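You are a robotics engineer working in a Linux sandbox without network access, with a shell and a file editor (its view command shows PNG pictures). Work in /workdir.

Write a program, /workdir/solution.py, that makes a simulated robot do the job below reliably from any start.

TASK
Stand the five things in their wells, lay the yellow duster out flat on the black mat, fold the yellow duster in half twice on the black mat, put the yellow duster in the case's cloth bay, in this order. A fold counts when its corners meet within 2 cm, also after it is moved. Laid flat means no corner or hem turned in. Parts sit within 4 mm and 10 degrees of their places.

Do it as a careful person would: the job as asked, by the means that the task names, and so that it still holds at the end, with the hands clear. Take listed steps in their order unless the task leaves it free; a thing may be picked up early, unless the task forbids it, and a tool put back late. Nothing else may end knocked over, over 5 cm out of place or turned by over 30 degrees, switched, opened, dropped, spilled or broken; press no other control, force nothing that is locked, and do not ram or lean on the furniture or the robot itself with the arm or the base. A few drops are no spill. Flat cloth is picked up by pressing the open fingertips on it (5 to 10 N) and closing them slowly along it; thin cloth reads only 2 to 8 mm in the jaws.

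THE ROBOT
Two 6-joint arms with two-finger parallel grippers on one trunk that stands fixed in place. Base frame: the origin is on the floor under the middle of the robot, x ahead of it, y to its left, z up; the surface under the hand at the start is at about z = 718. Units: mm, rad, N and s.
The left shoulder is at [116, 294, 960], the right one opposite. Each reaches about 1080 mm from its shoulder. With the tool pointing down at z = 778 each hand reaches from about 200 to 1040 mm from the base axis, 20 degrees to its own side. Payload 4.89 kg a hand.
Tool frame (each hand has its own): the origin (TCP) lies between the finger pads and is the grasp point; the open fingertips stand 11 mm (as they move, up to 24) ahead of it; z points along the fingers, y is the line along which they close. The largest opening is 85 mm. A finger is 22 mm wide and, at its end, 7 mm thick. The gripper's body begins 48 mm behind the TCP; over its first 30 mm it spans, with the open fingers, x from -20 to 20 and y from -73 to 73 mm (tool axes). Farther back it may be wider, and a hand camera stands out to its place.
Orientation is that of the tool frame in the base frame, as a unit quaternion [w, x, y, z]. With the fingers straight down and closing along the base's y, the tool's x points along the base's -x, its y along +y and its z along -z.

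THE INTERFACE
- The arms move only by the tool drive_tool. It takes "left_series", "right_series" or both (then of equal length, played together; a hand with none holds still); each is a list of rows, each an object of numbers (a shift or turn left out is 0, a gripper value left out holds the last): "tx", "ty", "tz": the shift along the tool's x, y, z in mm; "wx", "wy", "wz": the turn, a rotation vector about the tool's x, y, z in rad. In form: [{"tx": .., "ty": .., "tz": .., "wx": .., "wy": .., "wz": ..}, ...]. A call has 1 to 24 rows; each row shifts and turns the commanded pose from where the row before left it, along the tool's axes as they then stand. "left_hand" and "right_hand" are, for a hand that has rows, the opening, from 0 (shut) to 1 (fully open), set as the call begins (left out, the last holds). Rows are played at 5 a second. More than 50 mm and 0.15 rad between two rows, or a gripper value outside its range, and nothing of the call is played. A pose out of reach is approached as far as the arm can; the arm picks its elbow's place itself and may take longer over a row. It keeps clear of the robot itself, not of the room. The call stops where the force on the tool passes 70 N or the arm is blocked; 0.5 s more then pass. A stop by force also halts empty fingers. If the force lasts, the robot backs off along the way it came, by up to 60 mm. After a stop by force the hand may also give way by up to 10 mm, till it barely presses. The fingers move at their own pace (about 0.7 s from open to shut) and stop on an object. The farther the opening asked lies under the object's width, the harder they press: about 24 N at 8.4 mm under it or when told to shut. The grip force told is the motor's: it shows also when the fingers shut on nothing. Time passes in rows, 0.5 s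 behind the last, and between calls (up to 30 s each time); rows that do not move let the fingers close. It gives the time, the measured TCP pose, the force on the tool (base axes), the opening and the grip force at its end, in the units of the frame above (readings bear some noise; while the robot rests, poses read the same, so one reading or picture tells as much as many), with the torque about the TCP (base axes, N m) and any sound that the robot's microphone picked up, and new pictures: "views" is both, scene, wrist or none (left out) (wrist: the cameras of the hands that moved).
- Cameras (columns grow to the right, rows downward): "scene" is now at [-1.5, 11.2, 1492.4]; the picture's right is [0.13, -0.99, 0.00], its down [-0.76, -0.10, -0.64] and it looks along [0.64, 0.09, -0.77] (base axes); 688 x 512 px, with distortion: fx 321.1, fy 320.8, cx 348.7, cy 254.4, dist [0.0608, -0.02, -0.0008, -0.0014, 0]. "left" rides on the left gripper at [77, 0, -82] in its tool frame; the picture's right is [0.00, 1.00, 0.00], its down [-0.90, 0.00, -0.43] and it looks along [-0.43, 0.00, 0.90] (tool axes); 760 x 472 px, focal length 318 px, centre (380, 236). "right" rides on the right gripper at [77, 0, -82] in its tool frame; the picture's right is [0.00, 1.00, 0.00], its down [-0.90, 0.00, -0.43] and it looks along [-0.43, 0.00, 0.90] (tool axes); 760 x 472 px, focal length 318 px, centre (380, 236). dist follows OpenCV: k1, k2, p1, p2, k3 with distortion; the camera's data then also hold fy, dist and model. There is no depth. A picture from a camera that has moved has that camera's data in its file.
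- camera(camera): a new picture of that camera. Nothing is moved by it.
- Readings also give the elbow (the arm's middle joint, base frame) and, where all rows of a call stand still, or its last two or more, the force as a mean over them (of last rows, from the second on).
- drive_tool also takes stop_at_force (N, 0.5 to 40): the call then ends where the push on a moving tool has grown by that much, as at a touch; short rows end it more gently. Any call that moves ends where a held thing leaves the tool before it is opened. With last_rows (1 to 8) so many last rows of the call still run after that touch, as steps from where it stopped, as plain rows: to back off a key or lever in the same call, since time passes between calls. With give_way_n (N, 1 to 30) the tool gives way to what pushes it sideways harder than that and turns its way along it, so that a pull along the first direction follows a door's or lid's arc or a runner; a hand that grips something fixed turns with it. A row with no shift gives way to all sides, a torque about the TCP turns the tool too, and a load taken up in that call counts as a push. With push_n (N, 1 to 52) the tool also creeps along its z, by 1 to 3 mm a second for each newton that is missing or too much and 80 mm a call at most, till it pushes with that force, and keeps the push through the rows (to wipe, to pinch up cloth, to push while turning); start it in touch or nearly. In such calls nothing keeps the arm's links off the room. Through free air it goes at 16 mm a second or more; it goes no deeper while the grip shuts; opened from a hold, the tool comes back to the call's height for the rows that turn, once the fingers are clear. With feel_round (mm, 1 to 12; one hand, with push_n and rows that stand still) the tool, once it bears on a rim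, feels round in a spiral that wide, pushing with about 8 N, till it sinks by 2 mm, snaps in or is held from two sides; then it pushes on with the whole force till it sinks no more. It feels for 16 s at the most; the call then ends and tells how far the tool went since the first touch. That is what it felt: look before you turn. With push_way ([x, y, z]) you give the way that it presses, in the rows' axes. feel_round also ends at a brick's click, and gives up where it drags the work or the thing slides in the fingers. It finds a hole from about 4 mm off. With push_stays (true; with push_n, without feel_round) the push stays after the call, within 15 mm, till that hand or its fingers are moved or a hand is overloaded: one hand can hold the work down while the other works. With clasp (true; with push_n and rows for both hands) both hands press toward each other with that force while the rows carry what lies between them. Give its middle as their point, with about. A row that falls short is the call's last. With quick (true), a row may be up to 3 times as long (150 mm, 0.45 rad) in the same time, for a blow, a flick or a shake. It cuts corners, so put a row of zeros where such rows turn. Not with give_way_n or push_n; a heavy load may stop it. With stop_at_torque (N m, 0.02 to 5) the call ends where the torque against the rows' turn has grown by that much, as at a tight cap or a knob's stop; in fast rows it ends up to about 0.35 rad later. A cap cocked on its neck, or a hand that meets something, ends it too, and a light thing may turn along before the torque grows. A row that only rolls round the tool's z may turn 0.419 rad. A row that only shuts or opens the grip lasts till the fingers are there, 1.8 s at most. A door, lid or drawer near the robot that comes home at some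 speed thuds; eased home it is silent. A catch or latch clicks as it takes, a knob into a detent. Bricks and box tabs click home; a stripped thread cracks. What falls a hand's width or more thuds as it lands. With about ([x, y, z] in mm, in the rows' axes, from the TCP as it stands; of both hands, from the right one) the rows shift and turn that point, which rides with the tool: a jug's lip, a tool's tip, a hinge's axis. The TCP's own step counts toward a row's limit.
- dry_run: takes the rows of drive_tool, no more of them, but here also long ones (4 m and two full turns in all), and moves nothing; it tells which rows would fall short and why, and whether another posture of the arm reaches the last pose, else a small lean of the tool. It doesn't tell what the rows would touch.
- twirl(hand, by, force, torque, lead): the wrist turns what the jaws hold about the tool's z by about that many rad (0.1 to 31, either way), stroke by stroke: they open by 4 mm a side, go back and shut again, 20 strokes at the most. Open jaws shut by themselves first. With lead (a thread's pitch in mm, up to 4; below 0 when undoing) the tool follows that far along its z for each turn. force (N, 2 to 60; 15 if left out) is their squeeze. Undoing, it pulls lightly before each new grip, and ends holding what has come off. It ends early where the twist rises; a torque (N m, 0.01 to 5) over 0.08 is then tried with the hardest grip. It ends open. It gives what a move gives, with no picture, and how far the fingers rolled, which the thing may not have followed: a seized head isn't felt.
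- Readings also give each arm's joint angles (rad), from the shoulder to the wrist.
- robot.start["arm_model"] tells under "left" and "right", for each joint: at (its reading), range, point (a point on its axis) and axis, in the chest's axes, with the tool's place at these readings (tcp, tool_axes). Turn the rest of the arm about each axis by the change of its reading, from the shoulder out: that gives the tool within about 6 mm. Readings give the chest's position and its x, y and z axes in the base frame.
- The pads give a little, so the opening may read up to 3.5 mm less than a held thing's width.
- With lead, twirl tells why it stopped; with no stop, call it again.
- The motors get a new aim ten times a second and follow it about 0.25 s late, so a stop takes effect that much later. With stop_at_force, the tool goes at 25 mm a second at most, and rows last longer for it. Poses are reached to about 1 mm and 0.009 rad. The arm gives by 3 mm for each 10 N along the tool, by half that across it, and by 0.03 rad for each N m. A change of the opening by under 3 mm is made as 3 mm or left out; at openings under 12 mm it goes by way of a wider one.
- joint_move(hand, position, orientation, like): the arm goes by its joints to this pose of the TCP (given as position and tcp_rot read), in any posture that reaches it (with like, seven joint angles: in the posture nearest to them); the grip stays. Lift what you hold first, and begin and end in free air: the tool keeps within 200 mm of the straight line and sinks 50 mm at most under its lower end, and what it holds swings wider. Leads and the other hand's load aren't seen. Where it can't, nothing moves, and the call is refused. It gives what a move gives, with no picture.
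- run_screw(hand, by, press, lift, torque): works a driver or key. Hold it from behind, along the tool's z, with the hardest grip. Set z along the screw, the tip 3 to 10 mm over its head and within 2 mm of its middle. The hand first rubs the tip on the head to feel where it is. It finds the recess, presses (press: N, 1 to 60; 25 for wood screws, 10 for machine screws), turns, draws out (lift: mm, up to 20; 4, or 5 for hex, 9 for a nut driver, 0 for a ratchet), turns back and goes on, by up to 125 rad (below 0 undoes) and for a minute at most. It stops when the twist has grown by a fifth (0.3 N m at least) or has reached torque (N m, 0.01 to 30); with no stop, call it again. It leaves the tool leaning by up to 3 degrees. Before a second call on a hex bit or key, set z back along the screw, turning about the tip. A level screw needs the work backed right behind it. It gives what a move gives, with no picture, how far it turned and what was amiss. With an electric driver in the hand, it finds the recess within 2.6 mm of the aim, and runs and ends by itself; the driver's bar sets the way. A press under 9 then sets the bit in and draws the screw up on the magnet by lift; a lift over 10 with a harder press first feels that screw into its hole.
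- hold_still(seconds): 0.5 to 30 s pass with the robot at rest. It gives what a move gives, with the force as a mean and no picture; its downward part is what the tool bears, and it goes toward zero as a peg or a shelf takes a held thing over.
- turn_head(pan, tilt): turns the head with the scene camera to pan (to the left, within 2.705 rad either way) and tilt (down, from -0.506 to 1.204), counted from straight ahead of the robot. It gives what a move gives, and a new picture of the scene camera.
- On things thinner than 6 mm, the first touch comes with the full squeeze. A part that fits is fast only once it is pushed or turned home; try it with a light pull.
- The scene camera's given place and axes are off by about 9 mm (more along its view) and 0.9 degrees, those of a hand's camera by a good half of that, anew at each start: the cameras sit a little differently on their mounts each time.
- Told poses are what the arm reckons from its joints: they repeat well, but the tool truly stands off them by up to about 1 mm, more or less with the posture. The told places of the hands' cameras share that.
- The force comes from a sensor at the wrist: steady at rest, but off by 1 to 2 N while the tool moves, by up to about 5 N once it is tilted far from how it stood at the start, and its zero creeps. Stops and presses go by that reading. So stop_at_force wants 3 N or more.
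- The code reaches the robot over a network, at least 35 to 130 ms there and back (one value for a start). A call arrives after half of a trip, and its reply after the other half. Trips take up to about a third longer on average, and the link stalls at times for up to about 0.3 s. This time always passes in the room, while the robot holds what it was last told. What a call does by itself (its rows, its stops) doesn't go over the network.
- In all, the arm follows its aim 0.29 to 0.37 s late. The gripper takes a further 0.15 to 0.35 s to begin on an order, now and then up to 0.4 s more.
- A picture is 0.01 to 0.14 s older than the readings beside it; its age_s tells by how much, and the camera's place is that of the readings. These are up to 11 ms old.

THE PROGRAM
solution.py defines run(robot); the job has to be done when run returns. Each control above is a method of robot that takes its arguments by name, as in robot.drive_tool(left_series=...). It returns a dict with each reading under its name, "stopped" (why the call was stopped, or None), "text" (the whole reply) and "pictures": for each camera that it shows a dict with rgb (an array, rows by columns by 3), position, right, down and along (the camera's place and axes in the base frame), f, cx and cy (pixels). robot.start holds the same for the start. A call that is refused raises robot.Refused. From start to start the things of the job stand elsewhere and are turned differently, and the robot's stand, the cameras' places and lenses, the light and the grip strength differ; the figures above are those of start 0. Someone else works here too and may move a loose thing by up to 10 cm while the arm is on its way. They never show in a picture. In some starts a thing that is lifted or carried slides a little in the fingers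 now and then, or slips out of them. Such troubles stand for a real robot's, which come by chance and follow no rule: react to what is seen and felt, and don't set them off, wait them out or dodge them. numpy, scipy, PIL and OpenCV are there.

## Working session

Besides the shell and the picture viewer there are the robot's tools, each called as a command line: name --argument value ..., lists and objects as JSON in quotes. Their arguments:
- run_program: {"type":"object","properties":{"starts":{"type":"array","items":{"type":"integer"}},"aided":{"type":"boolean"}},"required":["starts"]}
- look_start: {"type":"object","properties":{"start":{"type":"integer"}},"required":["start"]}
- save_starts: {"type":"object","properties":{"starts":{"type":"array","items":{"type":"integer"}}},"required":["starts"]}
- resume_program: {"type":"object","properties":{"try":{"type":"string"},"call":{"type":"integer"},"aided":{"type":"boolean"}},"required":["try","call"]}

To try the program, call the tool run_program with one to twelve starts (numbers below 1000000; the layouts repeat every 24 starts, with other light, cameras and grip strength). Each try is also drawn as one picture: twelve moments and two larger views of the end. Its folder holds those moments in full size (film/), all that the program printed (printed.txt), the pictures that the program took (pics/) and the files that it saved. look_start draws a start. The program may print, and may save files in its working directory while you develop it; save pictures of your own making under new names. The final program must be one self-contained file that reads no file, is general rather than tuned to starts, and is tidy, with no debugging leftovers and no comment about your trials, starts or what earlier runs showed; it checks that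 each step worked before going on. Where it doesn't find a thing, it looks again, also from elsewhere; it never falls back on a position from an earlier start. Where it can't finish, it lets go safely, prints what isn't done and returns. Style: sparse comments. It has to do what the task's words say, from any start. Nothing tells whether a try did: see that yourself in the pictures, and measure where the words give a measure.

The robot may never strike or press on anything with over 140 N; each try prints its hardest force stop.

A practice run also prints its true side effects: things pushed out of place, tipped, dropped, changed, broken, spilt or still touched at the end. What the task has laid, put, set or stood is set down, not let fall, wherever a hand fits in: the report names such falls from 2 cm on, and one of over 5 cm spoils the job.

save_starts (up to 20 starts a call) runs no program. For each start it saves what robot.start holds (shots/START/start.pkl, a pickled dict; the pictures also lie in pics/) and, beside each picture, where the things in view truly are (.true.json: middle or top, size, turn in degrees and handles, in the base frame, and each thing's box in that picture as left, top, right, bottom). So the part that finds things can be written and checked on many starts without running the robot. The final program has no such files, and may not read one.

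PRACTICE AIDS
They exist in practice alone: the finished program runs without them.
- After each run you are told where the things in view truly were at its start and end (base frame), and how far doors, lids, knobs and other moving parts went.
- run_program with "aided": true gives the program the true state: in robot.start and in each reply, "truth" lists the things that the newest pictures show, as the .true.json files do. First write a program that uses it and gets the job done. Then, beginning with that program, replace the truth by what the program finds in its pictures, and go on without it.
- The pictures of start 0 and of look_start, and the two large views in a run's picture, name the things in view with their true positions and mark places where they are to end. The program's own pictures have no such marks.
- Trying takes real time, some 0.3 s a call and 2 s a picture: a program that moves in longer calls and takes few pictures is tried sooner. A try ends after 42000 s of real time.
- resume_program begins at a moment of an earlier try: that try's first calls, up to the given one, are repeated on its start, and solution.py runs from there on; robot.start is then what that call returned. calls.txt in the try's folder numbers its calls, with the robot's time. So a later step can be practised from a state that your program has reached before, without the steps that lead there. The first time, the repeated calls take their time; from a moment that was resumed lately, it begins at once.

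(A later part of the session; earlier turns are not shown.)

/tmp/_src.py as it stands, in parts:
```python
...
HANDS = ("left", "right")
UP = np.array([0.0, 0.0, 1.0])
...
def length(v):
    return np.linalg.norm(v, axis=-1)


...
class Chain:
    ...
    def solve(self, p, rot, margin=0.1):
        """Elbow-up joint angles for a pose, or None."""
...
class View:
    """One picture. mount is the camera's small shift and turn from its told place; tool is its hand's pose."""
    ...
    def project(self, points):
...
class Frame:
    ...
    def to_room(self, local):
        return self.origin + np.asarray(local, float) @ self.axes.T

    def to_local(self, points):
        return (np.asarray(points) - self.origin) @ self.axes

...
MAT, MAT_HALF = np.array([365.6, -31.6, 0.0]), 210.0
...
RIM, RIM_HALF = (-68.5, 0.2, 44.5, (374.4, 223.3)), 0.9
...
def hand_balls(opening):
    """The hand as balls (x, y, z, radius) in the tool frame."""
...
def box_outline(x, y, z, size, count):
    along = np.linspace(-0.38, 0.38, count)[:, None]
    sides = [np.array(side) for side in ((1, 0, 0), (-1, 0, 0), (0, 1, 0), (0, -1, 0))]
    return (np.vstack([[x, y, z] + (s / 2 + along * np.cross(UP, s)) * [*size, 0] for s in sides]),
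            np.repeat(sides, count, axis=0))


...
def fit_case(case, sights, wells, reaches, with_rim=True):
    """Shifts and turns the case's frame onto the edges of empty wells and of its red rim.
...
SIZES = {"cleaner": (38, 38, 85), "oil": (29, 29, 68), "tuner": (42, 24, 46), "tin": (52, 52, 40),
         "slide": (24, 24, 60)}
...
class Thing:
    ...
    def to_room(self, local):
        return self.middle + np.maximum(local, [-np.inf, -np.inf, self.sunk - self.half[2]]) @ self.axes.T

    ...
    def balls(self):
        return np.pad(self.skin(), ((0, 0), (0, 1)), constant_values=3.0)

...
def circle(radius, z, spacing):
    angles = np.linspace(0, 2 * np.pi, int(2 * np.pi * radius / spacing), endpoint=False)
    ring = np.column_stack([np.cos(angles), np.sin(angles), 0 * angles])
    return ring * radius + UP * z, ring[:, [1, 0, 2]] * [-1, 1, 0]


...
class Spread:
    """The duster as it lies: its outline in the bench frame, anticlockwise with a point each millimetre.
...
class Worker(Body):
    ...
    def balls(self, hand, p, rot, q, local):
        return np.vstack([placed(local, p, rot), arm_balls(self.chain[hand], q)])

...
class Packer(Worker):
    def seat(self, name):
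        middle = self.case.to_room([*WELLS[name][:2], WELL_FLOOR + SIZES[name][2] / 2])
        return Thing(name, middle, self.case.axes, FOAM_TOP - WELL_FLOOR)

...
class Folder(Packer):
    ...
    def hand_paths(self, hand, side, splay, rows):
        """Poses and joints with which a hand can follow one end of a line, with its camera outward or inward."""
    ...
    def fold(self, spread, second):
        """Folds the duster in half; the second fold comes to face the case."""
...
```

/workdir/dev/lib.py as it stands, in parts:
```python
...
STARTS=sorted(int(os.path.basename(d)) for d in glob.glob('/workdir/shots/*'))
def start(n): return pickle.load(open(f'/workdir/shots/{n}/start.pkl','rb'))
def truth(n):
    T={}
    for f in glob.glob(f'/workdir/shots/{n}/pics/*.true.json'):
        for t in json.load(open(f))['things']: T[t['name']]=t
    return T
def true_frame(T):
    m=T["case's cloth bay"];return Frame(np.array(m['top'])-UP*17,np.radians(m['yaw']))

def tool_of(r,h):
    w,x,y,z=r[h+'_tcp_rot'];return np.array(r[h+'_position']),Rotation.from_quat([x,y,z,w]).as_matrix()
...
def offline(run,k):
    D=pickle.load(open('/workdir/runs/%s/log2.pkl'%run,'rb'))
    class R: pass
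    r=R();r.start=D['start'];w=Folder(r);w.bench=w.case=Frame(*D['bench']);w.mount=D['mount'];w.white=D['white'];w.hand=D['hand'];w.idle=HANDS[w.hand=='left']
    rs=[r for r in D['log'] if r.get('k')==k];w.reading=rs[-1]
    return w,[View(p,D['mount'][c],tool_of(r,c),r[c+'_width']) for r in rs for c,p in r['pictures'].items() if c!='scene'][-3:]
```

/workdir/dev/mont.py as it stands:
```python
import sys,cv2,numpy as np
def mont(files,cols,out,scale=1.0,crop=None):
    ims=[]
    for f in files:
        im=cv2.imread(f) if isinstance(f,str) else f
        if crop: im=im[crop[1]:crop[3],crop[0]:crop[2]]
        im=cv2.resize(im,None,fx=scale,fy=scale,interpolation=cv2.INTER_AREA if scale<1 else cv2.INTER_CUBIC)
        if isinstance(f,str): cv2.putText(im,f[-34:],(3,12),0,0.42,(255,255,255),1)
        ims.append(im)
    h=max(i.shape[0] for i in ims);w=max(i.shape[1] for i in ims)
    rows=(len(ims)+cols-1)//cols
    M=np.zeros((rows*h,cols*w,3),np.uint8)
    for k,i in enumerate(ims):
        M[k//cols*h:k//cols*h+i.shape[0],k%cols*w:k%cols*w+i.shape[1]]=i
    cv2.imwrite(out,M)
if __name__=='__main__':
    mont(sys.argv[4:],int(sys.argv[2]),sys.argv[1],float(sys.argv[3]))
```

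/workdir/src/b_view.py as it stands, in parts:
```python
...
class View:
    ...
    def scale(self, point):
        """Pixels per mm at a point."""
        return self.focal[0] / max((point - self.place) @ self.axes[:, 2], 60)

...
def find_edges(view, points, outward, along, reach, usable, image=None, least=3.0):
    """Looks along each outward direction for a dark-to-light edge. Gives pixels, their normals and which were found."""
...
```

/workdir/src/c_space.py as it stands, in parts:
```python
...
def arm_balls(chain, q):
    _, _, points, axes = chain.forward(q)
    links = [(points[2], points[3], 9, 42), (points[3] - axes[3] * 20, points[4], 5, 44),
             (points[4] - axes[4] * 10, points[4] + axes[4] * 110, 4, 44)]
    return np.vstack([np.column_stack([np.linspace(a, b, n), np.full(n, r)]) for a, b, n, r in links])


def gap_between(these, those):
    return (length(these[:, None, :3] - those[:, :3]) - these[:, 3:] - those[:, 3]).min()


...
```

```bash
cd /workdir && cat dev/ct.sh; grep -h -A3 -E "cloth [0-9]+ 1 area" runs/027_start{106,102,103,101,110,117}/trace.txt | grep -v "^--" | sed -E 's/t[0-9]+\/[0-9]+ //; s/, /,/g' | cut -c1-230 | head -70
```

```text
#!/bin/bash
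# compact cloth trace
cd /workdir; for d in runs/$1; do echo; echo -n "${d#runs/}: "; python - $d <<'PY'
import sys,re,ast
on=False
for l in open(sys.argv[1]+'/trace.txt'):
    p=l.split(None,2)[2].strip()
    if p.startswith('cloth'):
        on=True;m=re.match(r'cloth (\d+) (\S+) area (\S+) stray (\S+) (\[.*?\]) (.*)',p);T=ast.literal_eval(m[6]) or (0,0,0,(0,0));a=float(m[3])
        neat=m[2]!='None' or float(m[4])<14
        print(' #%s:%.2f'%(m[1],a)+((' F%s s%s %s'%(m[2][0],m[4],m[5].replace(' ',''))+(' open%s top%s'%T[1:3] if a>.8 else ' MIS%s'%T[3][a<.4])) if neat else ''),end='')
    elif p.startswith('pinch'): print(' <'+','.join(str(x[2]) for x in ast.literal_eval(p[6:]))+'>',end='')
    elif p.startswith('carry False'): print('x',end='')
    elif p.startswith('end'): print(' end',l.split()[1],end='')
    elif on and not p.startswith('carry'): print(' {%s %s}'%(l.split()[0],p[:90]),end='')
PY
done
192 cloth 5 1 area 0.519 stray 2.0 [320,159,319,160] ([[-161,-38,4],[-159,-34,2],[158,-40,1],[154,-40,2]],0.5,10,[4.6,319.7])
198 pinch [('l',[-3,-15,28],2.9,''),('r',[-1,97,27],5.7,'')]
203 carry True [('l',[-119,-38,97]),('r',[-81,72,98])]
213 cloth 6 None area 0.321 stray 42.3 [171,208,200,160] ([[-26,-115,1],[75,-38,1],[77,-38,11],[8,-99,1]],0.32,39,[38.3,129.0])
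276 cloth 9 1 area 0.513 stray 6.2 [320,157,320,158] ([[-163,-29,1],[-155,-34,5],[159,-35,4],[155,-36,1]],0.5,18,[10.0,321.9])
282 pinch [('l',[-2,-13,27],3.9,''),('r',[3,97,28],3.6,'')]
287 carry True [('l',[-119,-35,98]),('r',[-80,71,98])]
297 cloth 10 None area 0.286 stray 19.5 [161,165,178,174] ([[10,-54,1],[-9,-61,1],[1,-102,4],[9,-97,1]],0.28,36,[20.1,48.4])
397 cloth 15 1 area 0.511 stray 4.8 [318,159,317,158] ([[160,-29,1],[-157,-33,1],[-153,-36,3],[152,-34,8]],0.51,13,[11.6,317.5])
403 pinch [('l',[2,-13,27],2.3,''),('r',[1,98,26],3.1,'')]
408 carry True [('l',[-120,-36,98]),('r',[-80,70,99])]
418 cloth 16 None area 0.343 stray 43.8 [225,160,212,186] ([[77,-58,7],[110,6,1],[-3,-99,1],[-4,-102,6]],0.34,28,[72.7,157.2])
480 cloth 19 1 area 0.518 stray 4.4 [319,160,320,159] ([[157,-33,5],[158,-33,1],[-159,-34,1],[-155,-30,3]],0.51,13,[6.3,317.5])
486 pinch [('l',[1,-12,28],4.7,''),('r',[1,100,27],4.4,'')]
491 carry True [('l',[-120,-37,98]),('r',[-80,70,98])]
501 cloth 20 2 area 0.265 stray 5.4 [165,164,161,156] ([[0,-104,8],[2,-105,4],[-2,-109,1],[-18,-105,1]],0.26,23,[16.6,20.0])
218 cloth 6 1 area 0.513 stray 4.4 [320,159,317,158] ([[158,-38,3],[-154,-38,4],[-161,-36,1],[157,-35,1]],0.51,13,[7.3,318.9])
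224 pinch [('l',[0,-15,27],4.3,''),('r',[-1,96,27],4.0,'')]
229 carry True [('l',[-121,-36,99]),('r',[-80,71,98])]
239 cloth 7 None area 0.296 stray 21.1 [158,164,183,184] ([[8,-101,3],[-6,-54,1],[6,-55,1],[9,-96,1]],0.3,31,[12.0,48.8])
357 cloth 13 1 area 0.514 stray 5.4 [318,158,319,160] ([[-159,-31,1],[-155,-26,2],[160,-24,1],[154,-33,1]],0.49,15,[11.2,318.9])
363 pinch [('l',[0,-9,29],3.6,''),('r',[0,103,27],3.6,'')]
368 carry True [('l',[-120,-36,99]),('r',[-80,72,98])]
378 cloth 14 None area 0.269 stray 13.9 [169,165,162,157] ([[-12,-107,1],[2,-99,1],[7,-98,3],[-10,-102,4]],0.26,29,[6.2,21.3])
521 cloth 21 1 area 0.510 stray 4.3 [319,157,317,158] ([[-157,-36,4],[158,-29,3],[156,-34,5],[-156,-35,6]],0.51,12,[5.7,315.4])
527 pinch [('l',[2,-11,27],2.3,''),('r',[0,99,27],3.6,'')]
532 carry True [('l',[-120,-35,98]),('r',[-80,71,98])]
542 cloth 22 None area 0.309 stray 30.0 [178,188,185,160] ([[62,-54,1],[47,-70,9],[-4,-106,2],[-9,-97,1]],0.31,26,[23.4,83.7])
625 cloth 26 1 area 0.515 stray 4.4 [320,158,318,160] ([[162,-36,3],[155,-38,5],[-156,-41,6],[-154,-38,4]],0.49,13,[8.3,318.9])
631 pinch [('l',[3,-17,28],4.0,''),('r',[2,95,27],3.6,'')]
636 carry True [('l',[-120,-36,99]),('r',[-81,71,99])]
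646 cloth 27 2 area 0.264 stray 4.6 [161,159,165,161] ([[0,-108,4],[-2,-102,9],[-9,-105,1],[-4,-100,2]],0.26,17,[7.7,11.4])
209 cloth 6 1 area 0.514 stray 3.3 [320,158,318,159] ([[-157,-31,1],[158,-32,4],[159,-33,6],[-156,-37,3]],0.51,10,[6.2,316.2])
215 pinch [('l',[2,-11,28],4.4,''),('r',[1,100,27],3.5,'')]
220 carry True [('l',[-121,-35,99]),('r',[-80,72,98])]
230 cloth 7 None area 0.291 stray 22.2 [151,165,186,183] ([[4,-53,3],[10,-93,6],[8,-98,6],[4,-49,1]],0.29,30,[5.4,49.2])
331 cloth 12 1 area 0.506 stray 6.0 [318,157,315,157] ([[-158,-36,9],[-161,-17,2],[153,-31,2],[155,-33,3]],0.5,16,[20.6,316.7])
337 pinch [('l',[-2,-13,27],4.8,''),('r',[-2,98,28],5.5,'')]
342 carry True [('l',[-119,-35,98]),('r',[-81,70,98])]
352 cloth 13 None area 0.268 stray 13.9 [166,173,157,157] ([[-16,-104,1],[1,-96,1],[3,-93,6],[4,-95,7]],0.26,25,[18.0,22.4])
489 cloth 20 1 area 0.513 stray 4.9 [319,160,318,157] ([[-160,-33,10],[-158,-32,8],[158,-32,1],[155,-33,3]],0.52,12,[4.1,319.0])
495 pinch [('l',[-1,-12,29],3.5,''),('r',[-1,99,27],4.4,'')]
500 carry True [('l',[-120,-35,99]),('r',[-81,71,97])]
510 cloth 21 None area 0.282 stray 18.5 [167,176,164,165] ([[-35,-120,1],[-4,-107,1],[2,-106,7],[-11,-103,7]],0.28,29,[30.0,40.3])
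693 cloth 30 1 area 0.514 stray 6.1 [321,158,317,158] ([[158,-37,8],[-154,-38,2],[-160,-35,1],[155,-36,6]],0.52,11,[7.3,319.0])
699 pinch [('l',[0,-16,28],4.0,''),('r',[0,96,27],4.8,'')]
704 carry True [('l',[-121,-34,99]),('r',[-80,72,98])]
714 cloth 31 None area 0.355 stray 64.0 [140,255,231,182] ([[-34,-120,3],[-13,-96,9],[101,-1,1],[84,-27,14]],0.35,26,[33.2,179.5])
816 cloth 36 1 area 0.510 stray 5.1 [319,156,319,158] ([[-162,-36,4],[-158,-32,2],[158,-32,1],[154,-30,3]],0.5,15,[6.3,319.6])
822 pinch [('l',[0,-12,29],2.4,''),('r',[0,98,27],4.8,'')]
827 carry True [('l',[-120,-34,99]),('r',[-81,72,97])]
837 cloth 37 None area 0.314 stray 33.4 [166,201,195,163] ([[-36,-113,1],[69,-43,1],[69,-45,5],[-7,-91,1]],0.31,41,[36.3,126.7])
998 cloth 45 1 area 0.515 stray 4.1 [323,159,316,159] ([[-161,-40,7],[152,-36,19],[158,-35,4],[-155,-37,1]],0.49,19,[16.3,319.6])
1004 pinch [('l',[-1,-16,28],4.0,''),('r',[-1,94,27],3.5,'')]
1009 carry True [('l',[-121,-36,97]),('r',[-81,72,98])]
1009 end
257 cloth 8 1 area 0.514 stray 4.5 [320,157,318,160] ([[-155,-35,13],[-151,-21,15],[163,-27,4],[153,-25,17]],0.51,18,[16.9,318.8])
263 pinch [('l',[2,-12,28],4.1,''),('r',[0,100,26],3.2,'')]
268 carry True [('l',[-120,-37,98]),('r',[-80,68,99])]
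279 cloth 9 2 area 0.261 stray 5.7 [164,163,159,157] ([[-9,-105,1],[2,-100,1],[3,-103,8],[-1,-94,21]],0.26,23,[16.3,24.5])
229 cloth 4 1 area 0.521 stray 4.0 [320,160,318,161] ([[158,-38,2],[159,-38,4],[-159,-43,4],[-159,-37,2]],0.49,10,[6.0,318.2])
235 pinch [('l',[1,-18,29],5.7,''),('r',[-1,95,29],6.5,'')]
240 carry True [('l',[-119,-39,99]),('r',[-81,68,98])]
250 cloth 5 2 area 0.267 stray 4.0 [165,162,163,158] ([[1,-112,5],[4,-113,7],[-6,-112,2],[3,-108,3]],0.26,17,[9.5,11.1])
215 cloth 4 1 area 0.523 stray 3.1 [319,161,320,161] ([[159,-39,2],[159,-41,4],[-157,-41,8],[-159,-38,7]],0.49,10,[3.5,318.1])
221 pinch [('l',[0,-18,29],4.8,''),('r',[0,96,28],5.1,'')]
226 carry True [('l',[-119,-42,98]),('r',[-78,68,98])]
236 cloth 5 2 area 0.270 stray 2.9 [164,161,164,162] ([[2,-110,4],[3,-112,7],[-8,-110,2],[1,-109,3]],0.27,18,[8.7,11.7])
```

```bash
cd /workdir && cat dev/lib.py dev/t19.py; ls shots | tr '\n' ' '; tail -n 2 runs/027_start106/trace.txt | cut -c1-80; grep -n "cloth 1 " runs/027_start106/trace.txt | cut -c1-50; grep -B3 -A3 SHORT runs/027_start107/trace.txt | cut -c1-330 | head -12
```

```text
import glob,pickle,json,sys,time,os
sys.path.insert(0,'/workdir/dev')
from mont import mont
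SRC=''.join(open(f).read() for f in sorted(glob.glob('/workdir/src/[a-w]_*.py')))
open('/tmp/_src.py','w').write(SRC)
exec(compile(SRC,'/tmp/_src.py','exec'))
np.set_printoptions(suppress=True,precision=2,linewidth=170)
STARTS=sorted(int(os.path.basename(d)) for d in glob.glob('/workdir/shots/*'))
def start(n): return pickle.load(open(f'/workdir/shots/{n}/start.pkl','rb'))
def truth(n):
    T={}
    for f in glob.glob(f'/workdir/shots/{n}/pics/*.true.json'):
        for t in json.load(open(f))['things']: T[t['name']]=t
    return T
def true_frame(T):
    m=T["case's cloth bay"];return Frame(np.array(m['top'])-UP*17,np.radians(m['yaw']))

def tool_of(r,h):
    w,x,y,z=r[h+'_tcp_rot'];return np.array(r[h+'_position']),Rotation.from_quat([x,y,z,w]).as_matrix()
def logs(pat,cal=False):
    for d in sorted(glob.glob('/workdir/runs/'+pat),key=lambda d:int(d.split('start')[1])):
        if not os.path.exists(d+'/log.pkl'): continue
        L=pickle.load(open(d+'/log.pkl','rb'));T={}
        for r in L:
            for t in r.get('truth',[]): T[t['name']]=t
        V=[View(p,np.zeros(6),tool_of(r,c),r[c+'_width']) for r in L[1:] for c,p in r['pictures'].items()]
        if not cal: yield d,V,T;continue
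        m,m2,o,y=pickle.load(open(d+'/cal.pkl','rb'))
        for i,v in enumerate(V): v.remount(m2 if i<2 else m)
        yield d,V,T,Frame(o,y)
def survey(V,n):
    class R: pass
    r=R();r.start=start(n);w=Worker(r);w.find_bench();F=w.bench
    L=V[2:];Rr=V[:2]
    s,F=match_sketch(L[0],F,(-70,0),(215,140),FOAM_TOP,70,np.radians(np.arange(-5,5.1)),3);S=[(L[0],F,(-70,0,FOAM_TOP))];sc=[s]
    for v in L[1:4]:
        s,f=match_sketch(v,F,(-170,0),(110,135),FOAM_TOP,40,np.radians(np.arange(-3,3.1)),2);sc.append(s);S.append((v,f,(-170,0,FOAM_TOP)))
    def mm(v):
        s,f=match_sketch(v,F,MAT[:2],(235,235),0,40,np.radians(np.arange(-3,3.1)),3);sc.append(s);return (v,f,MAT)
    S.append(mm(L[4]))
    m,F=calibrate(S,F)
    m2,_=calibrate([mm(v) for v in Rr],F,True)
    return m,m2,F,np.array(sc)
NAMES={'cleaner':'gloss cleaner bottle','oil':'string oil bottle','tuner':'pocket tuner','tin':'fret paste tin','slide':'brass slide'}
def draw(v,th,size=110,k=2):
    c=v.project(th.middle);im=cv2.resize(cv2.getRectSubPix(v.rgb[...,::-1].copy(),(size,size),tuple(map(float,np.clip(c,0,2000)))),None,fx=k,fy=k,interpolation=cv2.INTER_CUBIC)
    for u in v.project(th.outline(v.place,3)[0]):
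        q=np.int32(((u-c+size/2)*k-.5).round())
        if 0<=q.min() and q.max()<len(im): im[q[1],q[0]]=255,255,0
    return im

def logs2(pat):
    for d in sorted(glob.glob('/workdir/runs/'+pat),key=lambda d:(d.split('_start')[0],int(d.split('start')[1]))):
        if not os.path.exists(d+'/log2.pkl'): continue
        D=pickle.load(open(d+'/log2.pkl','rb'));F=Frame(*D['bench'])
        for k in sorted({r.get('k',0) for r in D['log']}-{0}):
            rs=[r for r in D['log'] if r.get('k')==k];T={t['name']:t for r in rs for t in r.get('truth',[])}
            yield d.split('/')[-1].replace('start','')+':%d'%k,lambda rs=rs:[View(p,D['mount'][c],tool_of(r,c),r[c+'_width']) for r in rs for c,p in r['pictures'].items() if c!='scene'][-3:],F,D['white'],T.get('yellow duster')
def offline(run,k):
    D=pickle.load(open('/workdir/runs/%s/log2.pkl'%run,'rb'))
    class R: pass
    r=R();r.start=D['start'];w=Folder(r);w.bench=w.case=Frame(*D['bench']);w.mount=D['mount'];w.white=D['white'];w.hand=D['hand'];w.idle=HANDS[w.hand=='left']
    rs=[r for r in D['log'] if r.get('k')==k];w.reading=rs[-1]
    return w,[View(p,D['mount'][c],tool_of(r,c),r[c+'_width']) for r in rs for c,p in r['pictures'].items() if c!='scene'][-3:]
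exec(open('/workdir/dev/lib.py').read())
class R: pass
class Sq:
    def __init__(s,c,a,b): s.c=MAT+[*c,0]+np.array([(-a,-b,0),(a,-b,0),(a,b,0),(-a,b,0)])/2
    def square(s): return s.c,0
for n in STARTS:
    r=R();r.start=start(n);w=Folder(r);w.bench=w.case=true_frame(truth(n));w.hand,w.idle=sorted(HANDS, key=lambda h: length(w.bench.to_room([-180,0,0]) - w.chain[h].base))
    w.things={k:w.seat(k) for k in SIZES};out=[]
    def carry(P,*a,**k):
        e=np.mean([w.bench.to_local(p[-1][0])-MAT for p in P.values()],0)[:2];p=list(P.values())[0][-1]
        out.append((e.round().astype(int).tolist(),round(np.degrees(bearing(p[1][:,1])-w.bench.yaw)%180)) if len(P)>1 else (round(np.degrees(np.arccos(-p[1][2,2]))),round(w.obstacles().gap(placed(hand_balls(40),*p)))));return e
    w.carry=carry
    try:
        e=w.fold(Sq((0,0),315,315),0);e=w.fold(Sq(e-[0,78],317,160),1);w.stow(Sq(e+[70,0],160,160))
    except Trouble as t: out.append(t)
    print(n,*out,end=' | ')
0 1 10 1000 1001 1002 1003 1004 1005 1006 1007 1008 1009 11 116 12 13 14 15 16 17 18 19 2 20 21 22 23 24 25 3 35 4 43 44 47 48 49 5 59 6 67 68 7 71 8 9 92 520 t1319/2557 cloth 21 2 area 0.258 stray 5.0 [159, 162, 160, 156] ([[-289, -37
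520 t1319/2557 end
36:109 t235/384 cloth 1 None area 0.295 stray 39.4
191 t423/655 carry True [('l', [-123, -131, 106]), ('r', [124, -131, 106])]
202 t448/674 cloth 3 0 area 0.990 stray 3.3 [313, 315, 313, 309] ([[-154, -160, 1], [-147, 150, 2], [165, 153, 1], [156, -164, 1]], 0.99, 10, [312.2, 446.9])
208 t468/706 pinch [('l', [-131, -3, 26], 2.3, ''), ('r', [142, -3, 26], 2.3, '')]
210 t474/738    SHORT left hand out of reach, approached as far as the arm can: row 5 (row 5: the arm would meet the other arm; short by 6.0 mm and 0.0 rad)
211 t475/742    SHORT left hand out of reach, approached as far as the arm can: row 2 (row 2: the arm would meet the other arm; short by 12.0 mm and 0.0 rad)
212 t477/747    SHORT left hand out of reach, approached as far as the arm can: row 2 (row 2: the arm would meet the other arm; short by 14.0 mm and 0.0 rad)
214 t481/754 carry True [('l', [-135, -239, 265]), ('r', [138, -246, 264])]
224 t502/773 TROUBLE in see_cloth the duster is not to be seen
232 t518/787 TROUBLE in see_cloth the duster is not to be seen
```

```bash
cd /workdir && cat > dev/t20.py <<'E'
exec(open('/workdir/dev/lib.py').read())
w,V=offline('027_start107',3)
S=Spread(V,w.bench,w.white)
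def carry(P,*a,**k):
    for i in range(0,len(P['left']),2):
        A=[w.balls(h,*P[h][i],w.chain[h].solve(*P[h][i]),hand_balls(0)) for h in HANDS]
        G=length(A[0][:,None,:3]-A[1][:,:3])-A[0][:,3:]-A[1][:,3];j=np.unravel_index(G.argmin(),G.shape)
        print(i,(w.bench.to_local(P['left'][i][0])-MAT).round(),round(G.min()),np.array(j)-len(hand_balls(0)),[(P[h][i][1][:,0]@w.bench.axes).round(1) for h in HANDS] if i==0 else '')
w.carry=carry;w.fold(S,False);print([(w.bench.to_local(w.chain[h].base)-MAT).round() for h in HANDS],np.degrees(w.bench.yaw))
B=[]
for n in STARTS:
    F=true_frame(truth(n));B.append([*(F.to_local([60,420,0])-MAT)[:2],*(F.to_local([60,-420,0])-MAT)[:2],np.degrees(F.yaw)])
print(np.percentile(B,[0,10,50,90,100],axis=0).round())
E
python dev/t20.py
```

```text
0 [-130.   -3.   26.] 117 [14 -3] [array([ 1., -0., -0.]), array([ 1., -0., -0.])]
2 [-130.   -3.   86.] 117 [14 -3] 
4 [-130.   -3.  145.] 117 [14 -3] 
6 [-130.   -3.  205.] 117 [14 -3] 
8 [-131.  -62.  205.] 109 [14 -3] 
10 [-133. -120.  205.] 100 [14 -3] 
12 [-134. -179.  205.] 91 [14 -3] 
14 [-135. -238.  205.] 83 [14 -3] 
16 [-136. -297.  205.] 77 [14 -3] 
18 [-136. -294.  148.] 77 [14 -3] 
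20 [-136. -264.  112.] 80 [14 -3] 
22 [-136. -207.   95.] 87 [14 -3] 
24 [-136. -152.   88.] 95 [14 -3] 
26 [-136.  -97.   80.] 103 [14 -3] 
28 [-136.  -42.   73.] 111 [14 -3] 
30 [-136.   13.   66.] 119 [14 -3] 
32 [-136.   60.   55.] 120 [-2 -6] 
34 [-136.  100.   42.] 120 [-2 -6] 
[array([ 194., -472.,  231.]), array([754., 154., 231.])] 221.7724661152427
[[ -360. -1060.   254.  -487.  -141.]
 [  -60.  -779.   553.  -192.  -141.]
 [   66.  -705.   700.  -149.  -133.]
 [  176.  -579.   765.    11.  -129.]
 [  211.  -505.   783.   148.  -129.]]
```

```bash
cd /workdir && python - <<'E'
import re
s=open('src/c_space.py').read()
s=s.replace("""    links = [(points[2], points[3], 9, 42), (points[3] - axes[3] * 20, points[4], 5, 44),
             (points[4] - axes[4] * 10, points[4] + axes[4] * 110, 4, 44)]""","""    elbow = points[2] + axes[2] * 131
    links = [(points[0], points[1], 3, 62), (points[1], elbow, 9, 54), (elbow, points[2], 3, 57),
             (points[2], points[3], 9, 42), (points[3] - axes[3] * 20, points[4], 5, 44),
             (points[4] - axes[4] * 10, points[4] + axes[4] * 110, 4, 44)]""")
open('src/c_space.py','w').write(s)
E
cat > dev/t21.py <<'E'
exec(open('/workdir/dev/lib.py').read())
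class R: pass
def mk(n):
    r=R();r.start=start(n);w=Folder(r);w.bench=w.case=true_frame(truth(n));w.hand,w.idle=sorted(HANDS, key=lambda h: length(w.bench.to_room([-180,0,0]) - w.chain[h].base))
    w.things={k:w.seat(k) for k in SIZES};return w
def best(w,row,splay):
    b=-99
    for sides in((-1,1),(1,-1)):
        for P in itertools.product(*(w.hand_paths(h,s,splay,[row]) for h,s in zip(HANDS,sides))):
            b=max(b,gap_between(*[w.balls(h,*p[0],hand_balls(0)) for h,p in zip(HANDS,P)]))
    return b
if __name__=='__main__':
  W=[mk(n) for n in STARTS]
  for h in HANDS: c=W[0].chain[h];print(h,((c.points-c.base)@c.axes[1]).round())
  for name,(x,y,h,a) in dict(right=(272,0,120,90),right_b=(272,80,120,90),right_f=(272,-80,120,90),mid90=(0,40,26,90),left90=(-100,20,42,90),front=(0,-296,120,0),front_l=(-60,-296,120,0),front_r=(80,-296,120,0),mid0=(0,0,26,0)).items():
    for sp in(0.1,0.2,0.3,0.4):
        print(name,sp,np.percentile([best(w,(MAT[0]+x,MAT[1]+y,h,np.radians(a),116,0),sp) for w in W],[3,10,25,50,90]).round())
E
python dev/t21.py
```

```text
left [   0. -138.   -7.   -7. -134. -134.]
right [  0. 138.   7.   7. 134. 134.]
right 0.1 [-20. -19. -13.  22.  52.]
right 0.2 [ 1.  2.  9. 53. 74.]
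right 0.3 [26. 27. 34. 81. 81.]
right 0.4 [47. 62. 67. 78. 78.]
right_b 0.1 [-30. -30. -25.   9.  42.]
right_b 0.2 [-10. -10.  -4.  37.  74.]
right_b 0.3 [16. 16. 21. 64. 81.]
right_b 0.4 [52. 58. 61. 78. 78.]
right_f 0.1 [-6. -5.  4. 35. 52.]
right_f 0.2 [22. 25. 28. 69. 74.]
right_f 0.3 [72. 73. 75. 81. 81.]
right_f 0.4 [31. 78. 78. 78. 78.]
mid90 0.1 [28. 29. 34. 46. 52.]
mid90 0.2 [61. 62. 68. 74. 74.]
mid90 0.3 [81. 81. 81. 81. 81.]
mid90 0.4 [78. 78. 78. 78. 78.]
left90 0.1 [40. 41. 45. 52. 52.]
left90 0.2 [74. 74. 74. 74. 74.]
left90 0.3 [-25.  81.  81.  81.  81.]
left90 0.4 [-27.  78.  78.  78.  78.]
front 0.1 [-15.   1.  20.  42.  52.]
front 0.2 [30. 41. 56. 74. 74.]
front 0.3 [40. 78. 81. 81. 81.]
front 0.4 [38. 70. 78. 78. 78.]
front_l 0.1 [-19.  -6.  10.  31.  52.]
front_l 0.2 [27. 36. 48. 66. 74.]
front_l 0.3 [73. 81. 81. 81. 81.]
front_l 0.4 [60. 74. 78. 78. 78.]
front_r 0.1 [-5. 14. 37. 52. 52.]
front_r 0.2 [25. 51. 65. 74. 74.]
front_r 0.3 [16. 53. 81. 81. 81.]
front_r 0.4 [13. 56. 78. 78. 78.]
mid0 0.1 [36. 47. 52. 52. 52.]
mid0 0.2 [71. 74. 74. 74. 74.]
mid0 0.3 [81. 81. 81. 81. 81.]
mid0 0.4 [78. 78. 78. 78. 78.]
```

```bash
cd /workdir && for d in runs/02[4-7]_*; do awk -v d=${d#runs/} '/cloth 1 /{on=1} on&&/STOP|SHORT/{print d, substr($0,1,130)} /carry True/{n++} END{printf "%s:%d ", d, n > "/dev/stderr"}' $d/trace.txt; done 2>&1 | cut -c1-900; echo; sed -E 's/t[0-9]+\/[0-9]+ //; s/, /,/g' runs/027_start119/trace.txt | cut -c1-110 | head -50
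```

```text
024_start0:6 024_start0 130 t319/639    STOP row 1 (right hand): the held thing left the tool; the comma [0.7, 0.0, 3.8] [0.5, -0.4, 0.2] [-0.9, -0.1, 2.9
024_start1:6 024_start16:6 024_start2:6 024_start22:6 024_start3:6 025_start0:0 026_start1:6 026_start16:4 026_start2:1 026_start29:7 026_start31:9 026_start36:6 027_start100:0 027_start101:9 027_start102:25 027_start103:38 027_start104:35 027_start105:22 027_start106:19 027_start107:3 027_start107 210 t474/738    SHORT left hand out of reach, approached as far as the arm can: row 5 (row 5: the arm would meet the other arm; sh
027_start107 211 t475/742    SHORT left hand out of reach, approached as far as the arm can: row 2 (row 2: the arm would meet the other arm; sh
027_start107 212 t477/747    SHORT left hand out of reach, approached as far as the arm can: row 2 (row 2: the arm would meet the other arm; sh
027_start110:5 027_start117:5 027_start118:41 027_start119:31 

16 found cleaner 0.75 [-39,-157,56] tilt 0 err [0.4,0.9,0.2] 0.0
16 found oil 0.75 [72,-236,47] tilt 0 err [1.1,0.2,0.3] 0.0
16 found tuner 0.84 [-32,-263,30] tilt 27 err [0.7,0.3,-1.1] 0.0
16 found tin 0.63 [-115,-188,33] tilt 1 err [0.9,0.8,0.5] 0.0
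16 found slide 0.6 [-314,-229,30] tilt 0 err [-0.5,0.5,-0.1] 0.0
22 picked tin lean 13 open 78 51.6 held [3.8,-0.1,23.3] [-12.2,-0.0]
25 in_hand [4.5,-0.1,22.9] [-13.1,0.1] err [0.5,-0.9,0.8] 2
25 well [0.2,-0.0] -0.0
27    STOP row 11 (left hand): the force on the tool changed by as muc [-0.1,0.0,-21.8] [-0.1,-0.9,-0.3] [0.4,
27 lowered True [0.1,0.4,1.0] [-0.1 -0.9 -0.3]
35 picked cleaner lean 24 open 64 36.9 held [7.2,0.1,22.1] [-23.2,-0.0]
38 in_hand [7.3,-0.0,22.7] [-23.3,0.0] err [-0.2,0.2,-0.7] 1
38 well [0.3,-0.0] 0.1
40 lowered True [0.1,-0.2,0.1] [0.6 0.5 4.3]
49 picked oil lean 12 open 55 28.8 held [2.5,-0.1,21.2] [-11.8,0.3]
52 in_hand [2.3,-0.1,21.1] [-11.3,-0.0] err [1.0,-0.6,-0.8] 0
52 well [0.4,-0.1] 0.1
54    STOP row 11 (left hand): the force on the tool changed by as muc [-0.1,-0.2,-23.2] [-0.1,-0.1,0.5] [-0.6
54 lowered True [-0.2,-0.1,0.8] [-0.1 -0.1  0.5]
63 picked slide lean 0 open 50 24.0 held [-0.3,-0.2,26.7] [0.2,0.2]
66 in_hand [-0.6,0.1,26.7] [0.4,0.2] err [-0.2,0.1,-0.4] 0
68    STOP row 4 (left hand): the force on the tool changed by as much [0.3,0.7,-4.4] [0.0,-0.5,0.1] [0.4,0.3,
68 lowered True [-0.3,0.1,0.4] [ 0.  -0.5  0.1]
82 found cleaner 0.67 [-218,64,66] tilt 0 err [-0.7,-0.6,-0.8] 18.5
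82 found oil 0.72 [-148,64,58] tilt 0 err [0.3,-0.5,-0.3] 18.5
82 found tuner 0.8 [-43,-262,23] tilt 1 err [0.6,-0.2,-0.3] 0.0
82 found tin 0.56 [-215,-13,44] tilt 0 err [1.0,-1.3,-0.3] 18.5
82 found slide 0.68 [81,-184,45] tilt 2 err [0.5,1.1,2.6] 0.0
88 picked slide lean 2 open 50 23.7 held [0.2,0.0,26.9] [0.0,-0.3]
91 in_hand [0.2,-0.1,27.8] [-0.9,-0.1] err [1.2,-0.9,1.1] 2
91 well [0.1,-0.1] 0.3
93    STOP row 5 (left hand): the force on the tool changed by as much [0.2,0.1,-3.8] [0.1,0.2,1.0] [0.3,0.7,0
94    STOP feel row 1 (left hand): it sank and bears again,or is held from [-3.2,-0.3,-18.7] [0.1,-0.1,0.6] [-
94 lowered True [1.5,-1.7,0.9] [ 0.1 -0.1  0.6]
103 picked tuner lean 1 open 50 24.0 held [-1.0,0.2,24.2] [0.1,-0.1]
106 in_hand [-1.6,-0.1,25.4] [0.2,-0.0] err [-1.1,-0.3,-2.5] 1
106 well [-0.2,0.1] -0.1
108 lowered True [-1.2,-0.8,-1.3] [1.3 1.9 2.6]
116 found cleaner 0.56 [-220,68,68] tilt 8 err [-2.5,3.8,0.3] 0.0
116 found oil 0.58 [-149,67,59] tilt 6 err [-0.6,2.1,0.4] 0.0
116 found tuner 0.75 [-185,-77,47] tilt 4 err [-0.8,1.4,-0.3] 0.0
116 found tin 0.58 [-219,-10,43] tilt 11 err [-2.8,2.0,-1.1] 0.0
116 found slide 0.59 [-151,-9,57] tilt 14 err [-6.0,3.5,2.3] 0.0
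122 found cleaner 0.52 [-217,69,66] tilt 7 err [0.5,4.8,-1.0] 0.0
128 picked tin lean 39 open 78 53.7 held [14.6,-0.2,23.5] [-33.8,-0.4]
131 in_hand [13.6,-0.0,24.5] [-34.4,-0.1] err [-2.8,0.1,-2.3] 10
131 TROUBLE in well_in the case is not to be seen
143 found cleaner 0.53 [-219,67,68] tilt 7 err [-2.0,3.0,0.4] 0.0
143 found oil 0.54 [-149,68,56] tilt 5 err [-1.1,3.2,-2.0] 0.0
143 found tuner 0.62 [-186,-73,49] tilt 21 err [-1.8,5.7,1.7] 0.0
```

```bash
cd /workdir && cat > dev/t22.py <<'E'
exec(open('/workdir/dev/lib.py').read())
D=pickle.load(open('runs/027_start119/log2.pkl','rb'))
w,_=offline('027_start119',1)
def vs(a,b): return [View(p,D['mount'][c],tool_of(r,c),r[c+'_width']) for r in D['log'] if a<r['n']<=b for c,p in r['pictures'].items() if c!='scene']
for r in D['log']:
    if r['n']<135:
        T={t['name']:t for t in r['truth']};b=T.get("case's cloth bay")
        if b and r['n']>75: print(r['n'],w.bench.to_local(b['top']).round(1),round(b['yaw']-np.degrees(w.bench.yaw),1),end='; ')
ims=[]
for a,b in((70,82),(108,116)):
    V=vs(a,b);c,sh=fit_case(w.bench,[(v,v.clear) for v in V],[],(9,4,2));print('\n',len(V),w.bench.to_local(c.origin),np.degrees(c.yaw-w.bench.yaw),sh)
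for v in V:
    im=v.rgb[...,::-1].copy()
    for u in v.project(c.to_room(box_outline(*RIM,30)[0])): cv2.circle(im,tuple(np.int32(u.round()).tolist()),1,(0,255,0),-1)
    ims.append(im)
cv2.imwrite('dev/m1.png',np.hstack(ims))
E
python dev/t22.py
```

```text
76 [-0.1  0.7 17.3] -360.0; 79 [-0.1  0.7 17.3] -360.0; 82 [-0.1  0.7 17.3] -360.0; 84 [-0.1  0.7 17.3] -360.0; 91 [-0.1  0.7 17.3] -360.0; 98 [-0.1  0.7 17.3] -360.0; 106 [-0.1  0.7 17.3] -360.0; 113 [-0.1  0.7 17.3] -360.0; 116 [-0.1  0.7 17.3] -360.0; 119 [-0.1  0.7 17.3] -360.0; 122 [-0.1  0.7 17.3] -360.0; 124 [-0.1  0.7 17.3] -360.0; 131 [-0.1  0.7 17.3] -360.0; 134 [-0.1  0.7 17.3] -360.0; 
 4 [0.1  0.26 0.  ] 0.35475618978604423 0.8361111111111111

 2 [-0.06 -2.24  0.  ] 0.07377561384006787 0.632258064516129
```

View /workdir/dev/m1.png

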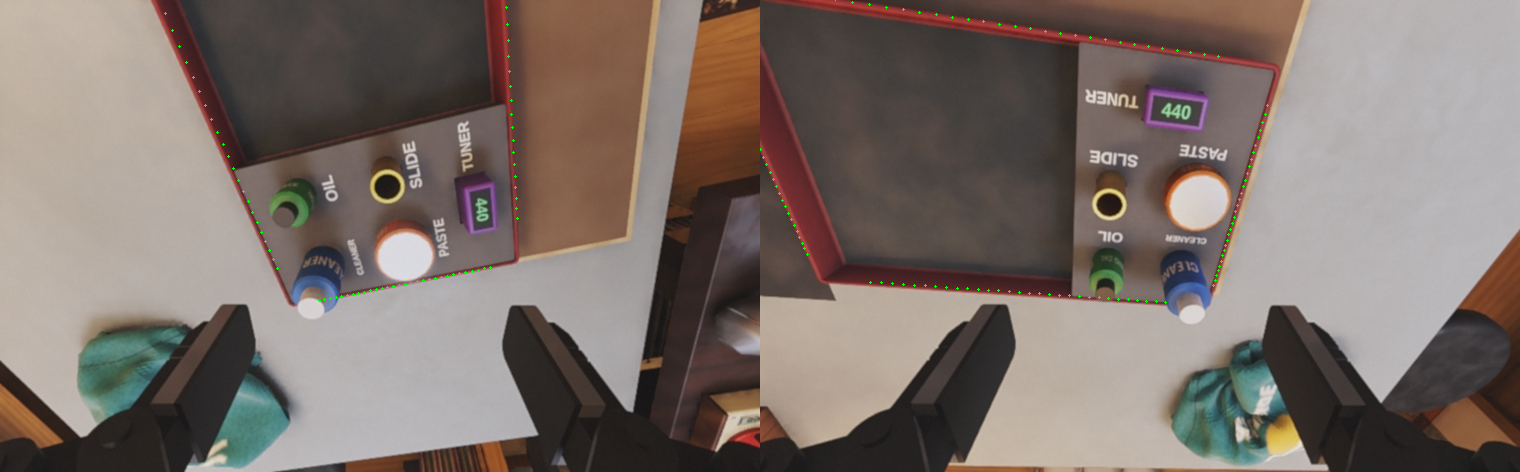

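```bash
cd /workdir && sed -n '/^def find_edges/,$p' src/b_view.py && cat >> dev/t22.py <<'E'
for v in V:
    points, outward = box_outline(*RIM, 30)
    outward = outward * np.sign(np.sum((points - w.bench.to_local(v.place)) * outward, axis=1))[:, None]
    logs = np.log(v.smooth + 12);P=w.bench.to_room(points+outward*RIM_HALF);sd=outward@w.bench.axes.T
    for reach in(9,4):
        px,n,f=find_edges(v,P,sd,np.cross(UP,sd),reach*v.scale(w.bench.origin),v.clear,100*(logs[...,1]-logs[...,0]))
        e=np.where(f,np.sum((px-v.project(P))*n,1),np.nan).reshape(4,30)
        print(w.bench.to_local(v.place).round(),reach);print(e[:,::2].round(1))
E
python dev/t22.py | tail -n +5
```

```text
def find_edges(view, points, outward, along, reach, usable, image=None, least=3.0):
    """Looks along each outward direction for a dark-to-light edge. Gives pixels, their normals and which were found."""
    image = view.grey if image is None else image
    pixels = view.project(points)
    ahead = view.project(points + outward) - pixels
    tangents = view.project(points + along) - pixels
    normals = tangents[:, ::-1] * [1, -1] / np.maximum(length(tangents), 1e-9)[:, None]
    normals *= np.sign(np.sum(normals * ahead, axis=1))[:, None]
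    steps = np.arange(-reach - 1, reach + 1.01, 0.25)
    lines = np.clip(pixels[:, None] + steps[:, None] * normals[:, None], -9, 9999).astype(np.float32)
    profile = cv2.remap(image, lines, None, cv2.INTER_CUBIC)
    slope = ndimage.gaussian_filter1d(profile, 2.5, axis=1, order=1, mode="nearest") * 4
    best = slope.argmax(axis=1)
    seen = cv2.remap(usable.astype(np.uint8), lines, None, cv2.INTER_NEAREST).all(axis=1)
    found = seen & (slope.max(axis=1) > least) & (np.abs(steps[best]) < reach)
    return pixels + steps[best][:, None] * normals, normals, found
[-78. -23. 302.] 9
[[ nan  nan  nan  nan  nan  nan  nan  nan  nan  nan  nan  nan  nan  nan  nan]
 [-3.1  nan  0.4 -0.4 -0.4 -0.4 -0.4  0.1  0.1  0.1 -0.4 -0.4 -0.6 -0.6 -0.6]
 [ nan  nan  nan  nan  2.4  2.1  2.1  2.1  1.6  1.6  1.6  1.4  1.4  1.1  1.1]
 [ 2.6  2.9  2.6  2.4  2.9  2.9  2.6  3.1  3.1  nan  nan  nan  nan  nan  nan]]
[-78. -23. 302.] 4
[[ nan  nan  nan  nan  nan  nan  nan  nan  nan  nan  nan  nan  nan  nan  nan]
 [-3.3  nan  0.2 -0.3 -0.3 -0.3 -0.3 -0.   0.2  0.2 -0.3 -0.5 -0.5 -0.5 -0.5]
 [ nan  nan  nan  nan  2.5  2.2  2.   2.   1.7  1.7  1.5  1.5  1.2  1.2  1. ]
 [ 2.7  2.7  2.7  2.5  2.7  2.7  2.7  3.2  3.   nan  nan  nan  nan  nan  nan]]
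[-146. -106.  296.] 9
[[ nan  nan  nan  nan  nan  nan  nan  nan  nan -0.2  0.   0.3  0.3  0.   0. ]
 [ 1.3  1.5  1.3  1.3  1.5  1.5  1.5  1.5  1.5  1.8  1.5  1.5  1.8  1.8  1.8]
 [ 0.8  0.8  0.5  0.5  0.3  nan  nan  0.3  0.3  0.3  0.5  1.   0.8  0.5  0.3]
 [ 4.8  5.   4.8  4.8  4.8  4.8  4.8  4.5  4.5  4.5  4.5  nan  nan  nan  nan]]
[-146. -106.  296.] 4
[[ nan  nan  nan  nan  nan  nan  nan  nan  0.2 -0.1 -0.1  0.2  0.2  0.2  0.2]
 [ 1.4  1.4  1.4  1.4  1.4  1.4  1.4  1.7  1.7  1.7  1.7  1.7  1.7  1.7  1.7]
 [ 0.7  0.7  0.4  0.7  0.4  nan  nan  0.2  0.4  0.2  0.4  1.2  0.7  0.4  0.4]
 [ nan  nan  nan  4.2  4.2  4.2  4.2  4.2  4.2  4.2  4.2  4.2  nan  nan  nan]]
```

save_starts --starts '[100,107,2000,2001,2002,2003,2004,2005,2006,2007,2008,2009,2010,2011,2012,2013,2014,2015,2016,2017]'

```text
shots/100: start.pkl, pics/000_scene.true.json, pics/000_right.true.json, pics/000_left.true.json
shots/107: start.pkl, pics/000_scene.true.json, pics/000_right.true.json, pics/000_left.true.json
shots/2000: start.pkl, pics/000_scene.true.json, pics/000_right.true.json, pics/000_left.true.json
shots/2001: start.pkl, pics/000_scene.true.json, pics/000_right.true.json, pics/000_left.true.json
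shots/2002: start.pkl, pics/000_scene.true.json, pics/000_right.true.json, pics/000_left.true.json
shots/2003: start.pkl, pics/000_scene.true.json, pics/000_right.true.json, pics/000_left.true.json
shots/2004: start.pkl, pics/000_scene.true.json, pics/000_right.true.json, pics/000_left.true.json
shots/2005: start.pkl, pics/000_scene.true.json, pics/000_right.true.json, pics/000_left.true.json
shots/2006: start.pkl, pics/000_scene.true.json, pics/000_right.true.json, pics/000_left.true.json
shots/2007: start.pkl, pics/000_scene.true.json, pics/000_right.true.json, pics/000_left.true.json
shots/2008: start.pkl, pics/000_scene.true.json, pics/000_right.true.json, pics/000_left.true.json
shots/2009: start.pkl, pics/000_scene.true.json, pics/000_right.true.json, pics/000_left.true.json
shots/2010: start.pkl, pics/000_scene.true.json, pics/000_right.true.json, pics/000_left.true.json
shots/2011: start.pkl, pics/000_scene.true.json, pics/000_right.true.json, pics/000_left.true.json
shots/2012: start.pkl, pics/000_scene.true.json, pics/000_right.true.json, pics/000_left.true.json
shots/2013: start.pkl, pics/000_scene.true.json, pics/000_right.true.json, pics/000_left.true.json
shots/2014: start.pkl, pics/000_scene.true.json, pics/000_right.true.json, pics/000_left.true.json
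shots/2015: start.pkl, pics/000_scene.true.json, pics/000_right.true.json, pics/000_left.true.json
shots/2016: start.pkl, pics/000_scene.true.json, pics/000_right.true.json, pics/000_left.true.json
shots/2017: start.pkl, pics/000_scene.true.json, pics/000_right.true.json, pics/000_left.true.json
```

save_starts --starts '[2018,2019,2020,2021,2022,2023,2024,2025,2026,2027,2028,2029,2030,2031,2032,2033,2034,2035,2036,2044]'

```text
shots/2018: start.pkl, pics/000_scene.true.json, pics/000_right.true.json, pics/000_left.true.json
shots/2019: start.pkl, pics/000_scene.true.json, pics/000_right.true.json, pics/000_left.true.json
shots/2020: start.pkl, pics/000_scene.true.json, pics/000_right.true.json, pics/000_left.true.json
shots/2021: start.pkl, pics/000_scene.true.json, pics/000_right.true.json, pics/000_left.true.json
shots/2022: start.pkl, pics/000_scene.true.json, pics/000_right.true.json, pics/000_left.true.json
shots/2023: start.pkl, pics/000_scene.true.json, pics/000_right.true.json, pics/000_left.true.json
shots/2024: start.pkl, pics/000_scene.true.json, pics/000_right.true.json, pics/000_left.true.json
shots/2025: start.pkl, pics/000_scene.true.json, pics/000_right.true.json, pics/000_left.true.json
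shots/2026: start.pkl, pics/000_scene.true.json, pics/000_right.true.json, pics/000_left.true.json
shots/2027: start.pkl, pics/000_scene.true.json, pics/000_right.true.json, pics/000_left.true.json
shots/2028: start.pkl, pics/000_scene.true.json, pics/000_right.true.json, pics/000_left.true.json
shots/2029: start.pkl, pics/000_scene.true.json, pics/000_right.true.json, pics/000_left.true.json
shots/2030: start.pkl, pics/000_scene.true.json, pics/000_right.true.json, pics/000_left.true.json
shots/2031: start.pkl, pics/000_scene.true.json, pics/000_right.true.json, pics/000_left.true.json
shots/2032: start.pkl, pics/000_scene.true.json, pics/000_right.true.json, pics/000_left.true.json
shots/2033: start.pkl, pics/000_scene.true.json, pics/000_right.true.json, pics/000_left.true.json
shots/2034: start.pkl, pics/000_scene.true.json, pics/000_right.true.json, pics/000_left.true.json
shots/2035: start.pkl, pics/000_scene.true.json, pics/000_right.true.json, pics/000_left.true.json
shots/2036: start.pkl, pics/000_scene.true.json, pics/000_right.true.json, pics/000_left.true.json
shots/2044: start.pkl, pics/000_scene.true.json, pics/000_right.true.json, pics/000_left.true.json
```

```bash
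cd /workdir && cat > dev/t23.py <<'E'
exec(open('/workdir/dev/lib.py').read())
B={}
for n in STARTS:
    F=true_frame(truth(n));B[n]=np.array([*(F.to_local([60,420,0])-MAT)[:2],*(F.to_local([60,-420,0])-MAT)[:2],np.degrees(F.yaw),length((F.to_room([-215,30,0])-[60,420,0])[:2])])
A=np.array(list(B.values()));m=np.median(A,0);print(len(A),m.round(),np.unique(A[:,4].round(),return_counts=True))
for n,b in B.items():
    if length((b-m)[:2])>200 or abs(b[4]-m[4])>12: print(n,n%24,b.round())
print(np.percentile(A[:,5],[10,50,75,90,95,100]))
E
python dev/t23.py
```

```text
88 [  66. -711.  693. -149. -133.  999.] (array([-180., -175., -174., -141., -139., -138., -136., -135., -133., -132., -131., -130., -129.]), array([ 1,  1,  1, 11,  2,  6,  8,  8, 15, 10,  8,  9,  8]))
20 20 [ -360. -1060.   254.  -487.  -133.  1143.]
25 1 [ 186. -535.  715.  118. -141.  971.]
100 4 [ 368. -362.  441.  475. -175. 1039.]
107 11 [ 192. -473.  754.  151. -138.  939.]
1003 19 [ 211. -505.  740.  148. -141.  974.]
1009 1 [ 186. -535.  715.  118. -141.  971.]
2005 13 [ 184. -474.  767.  131. -136.  933.]
2009 17 [ 363. -354.  451.  482. -174. 1031.]
2034 18 [ 449. -361.  449.  479. -180. 1113.]
[ 967.65  998.76 1025.9  1049.08 1069.72 1142.75]
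```

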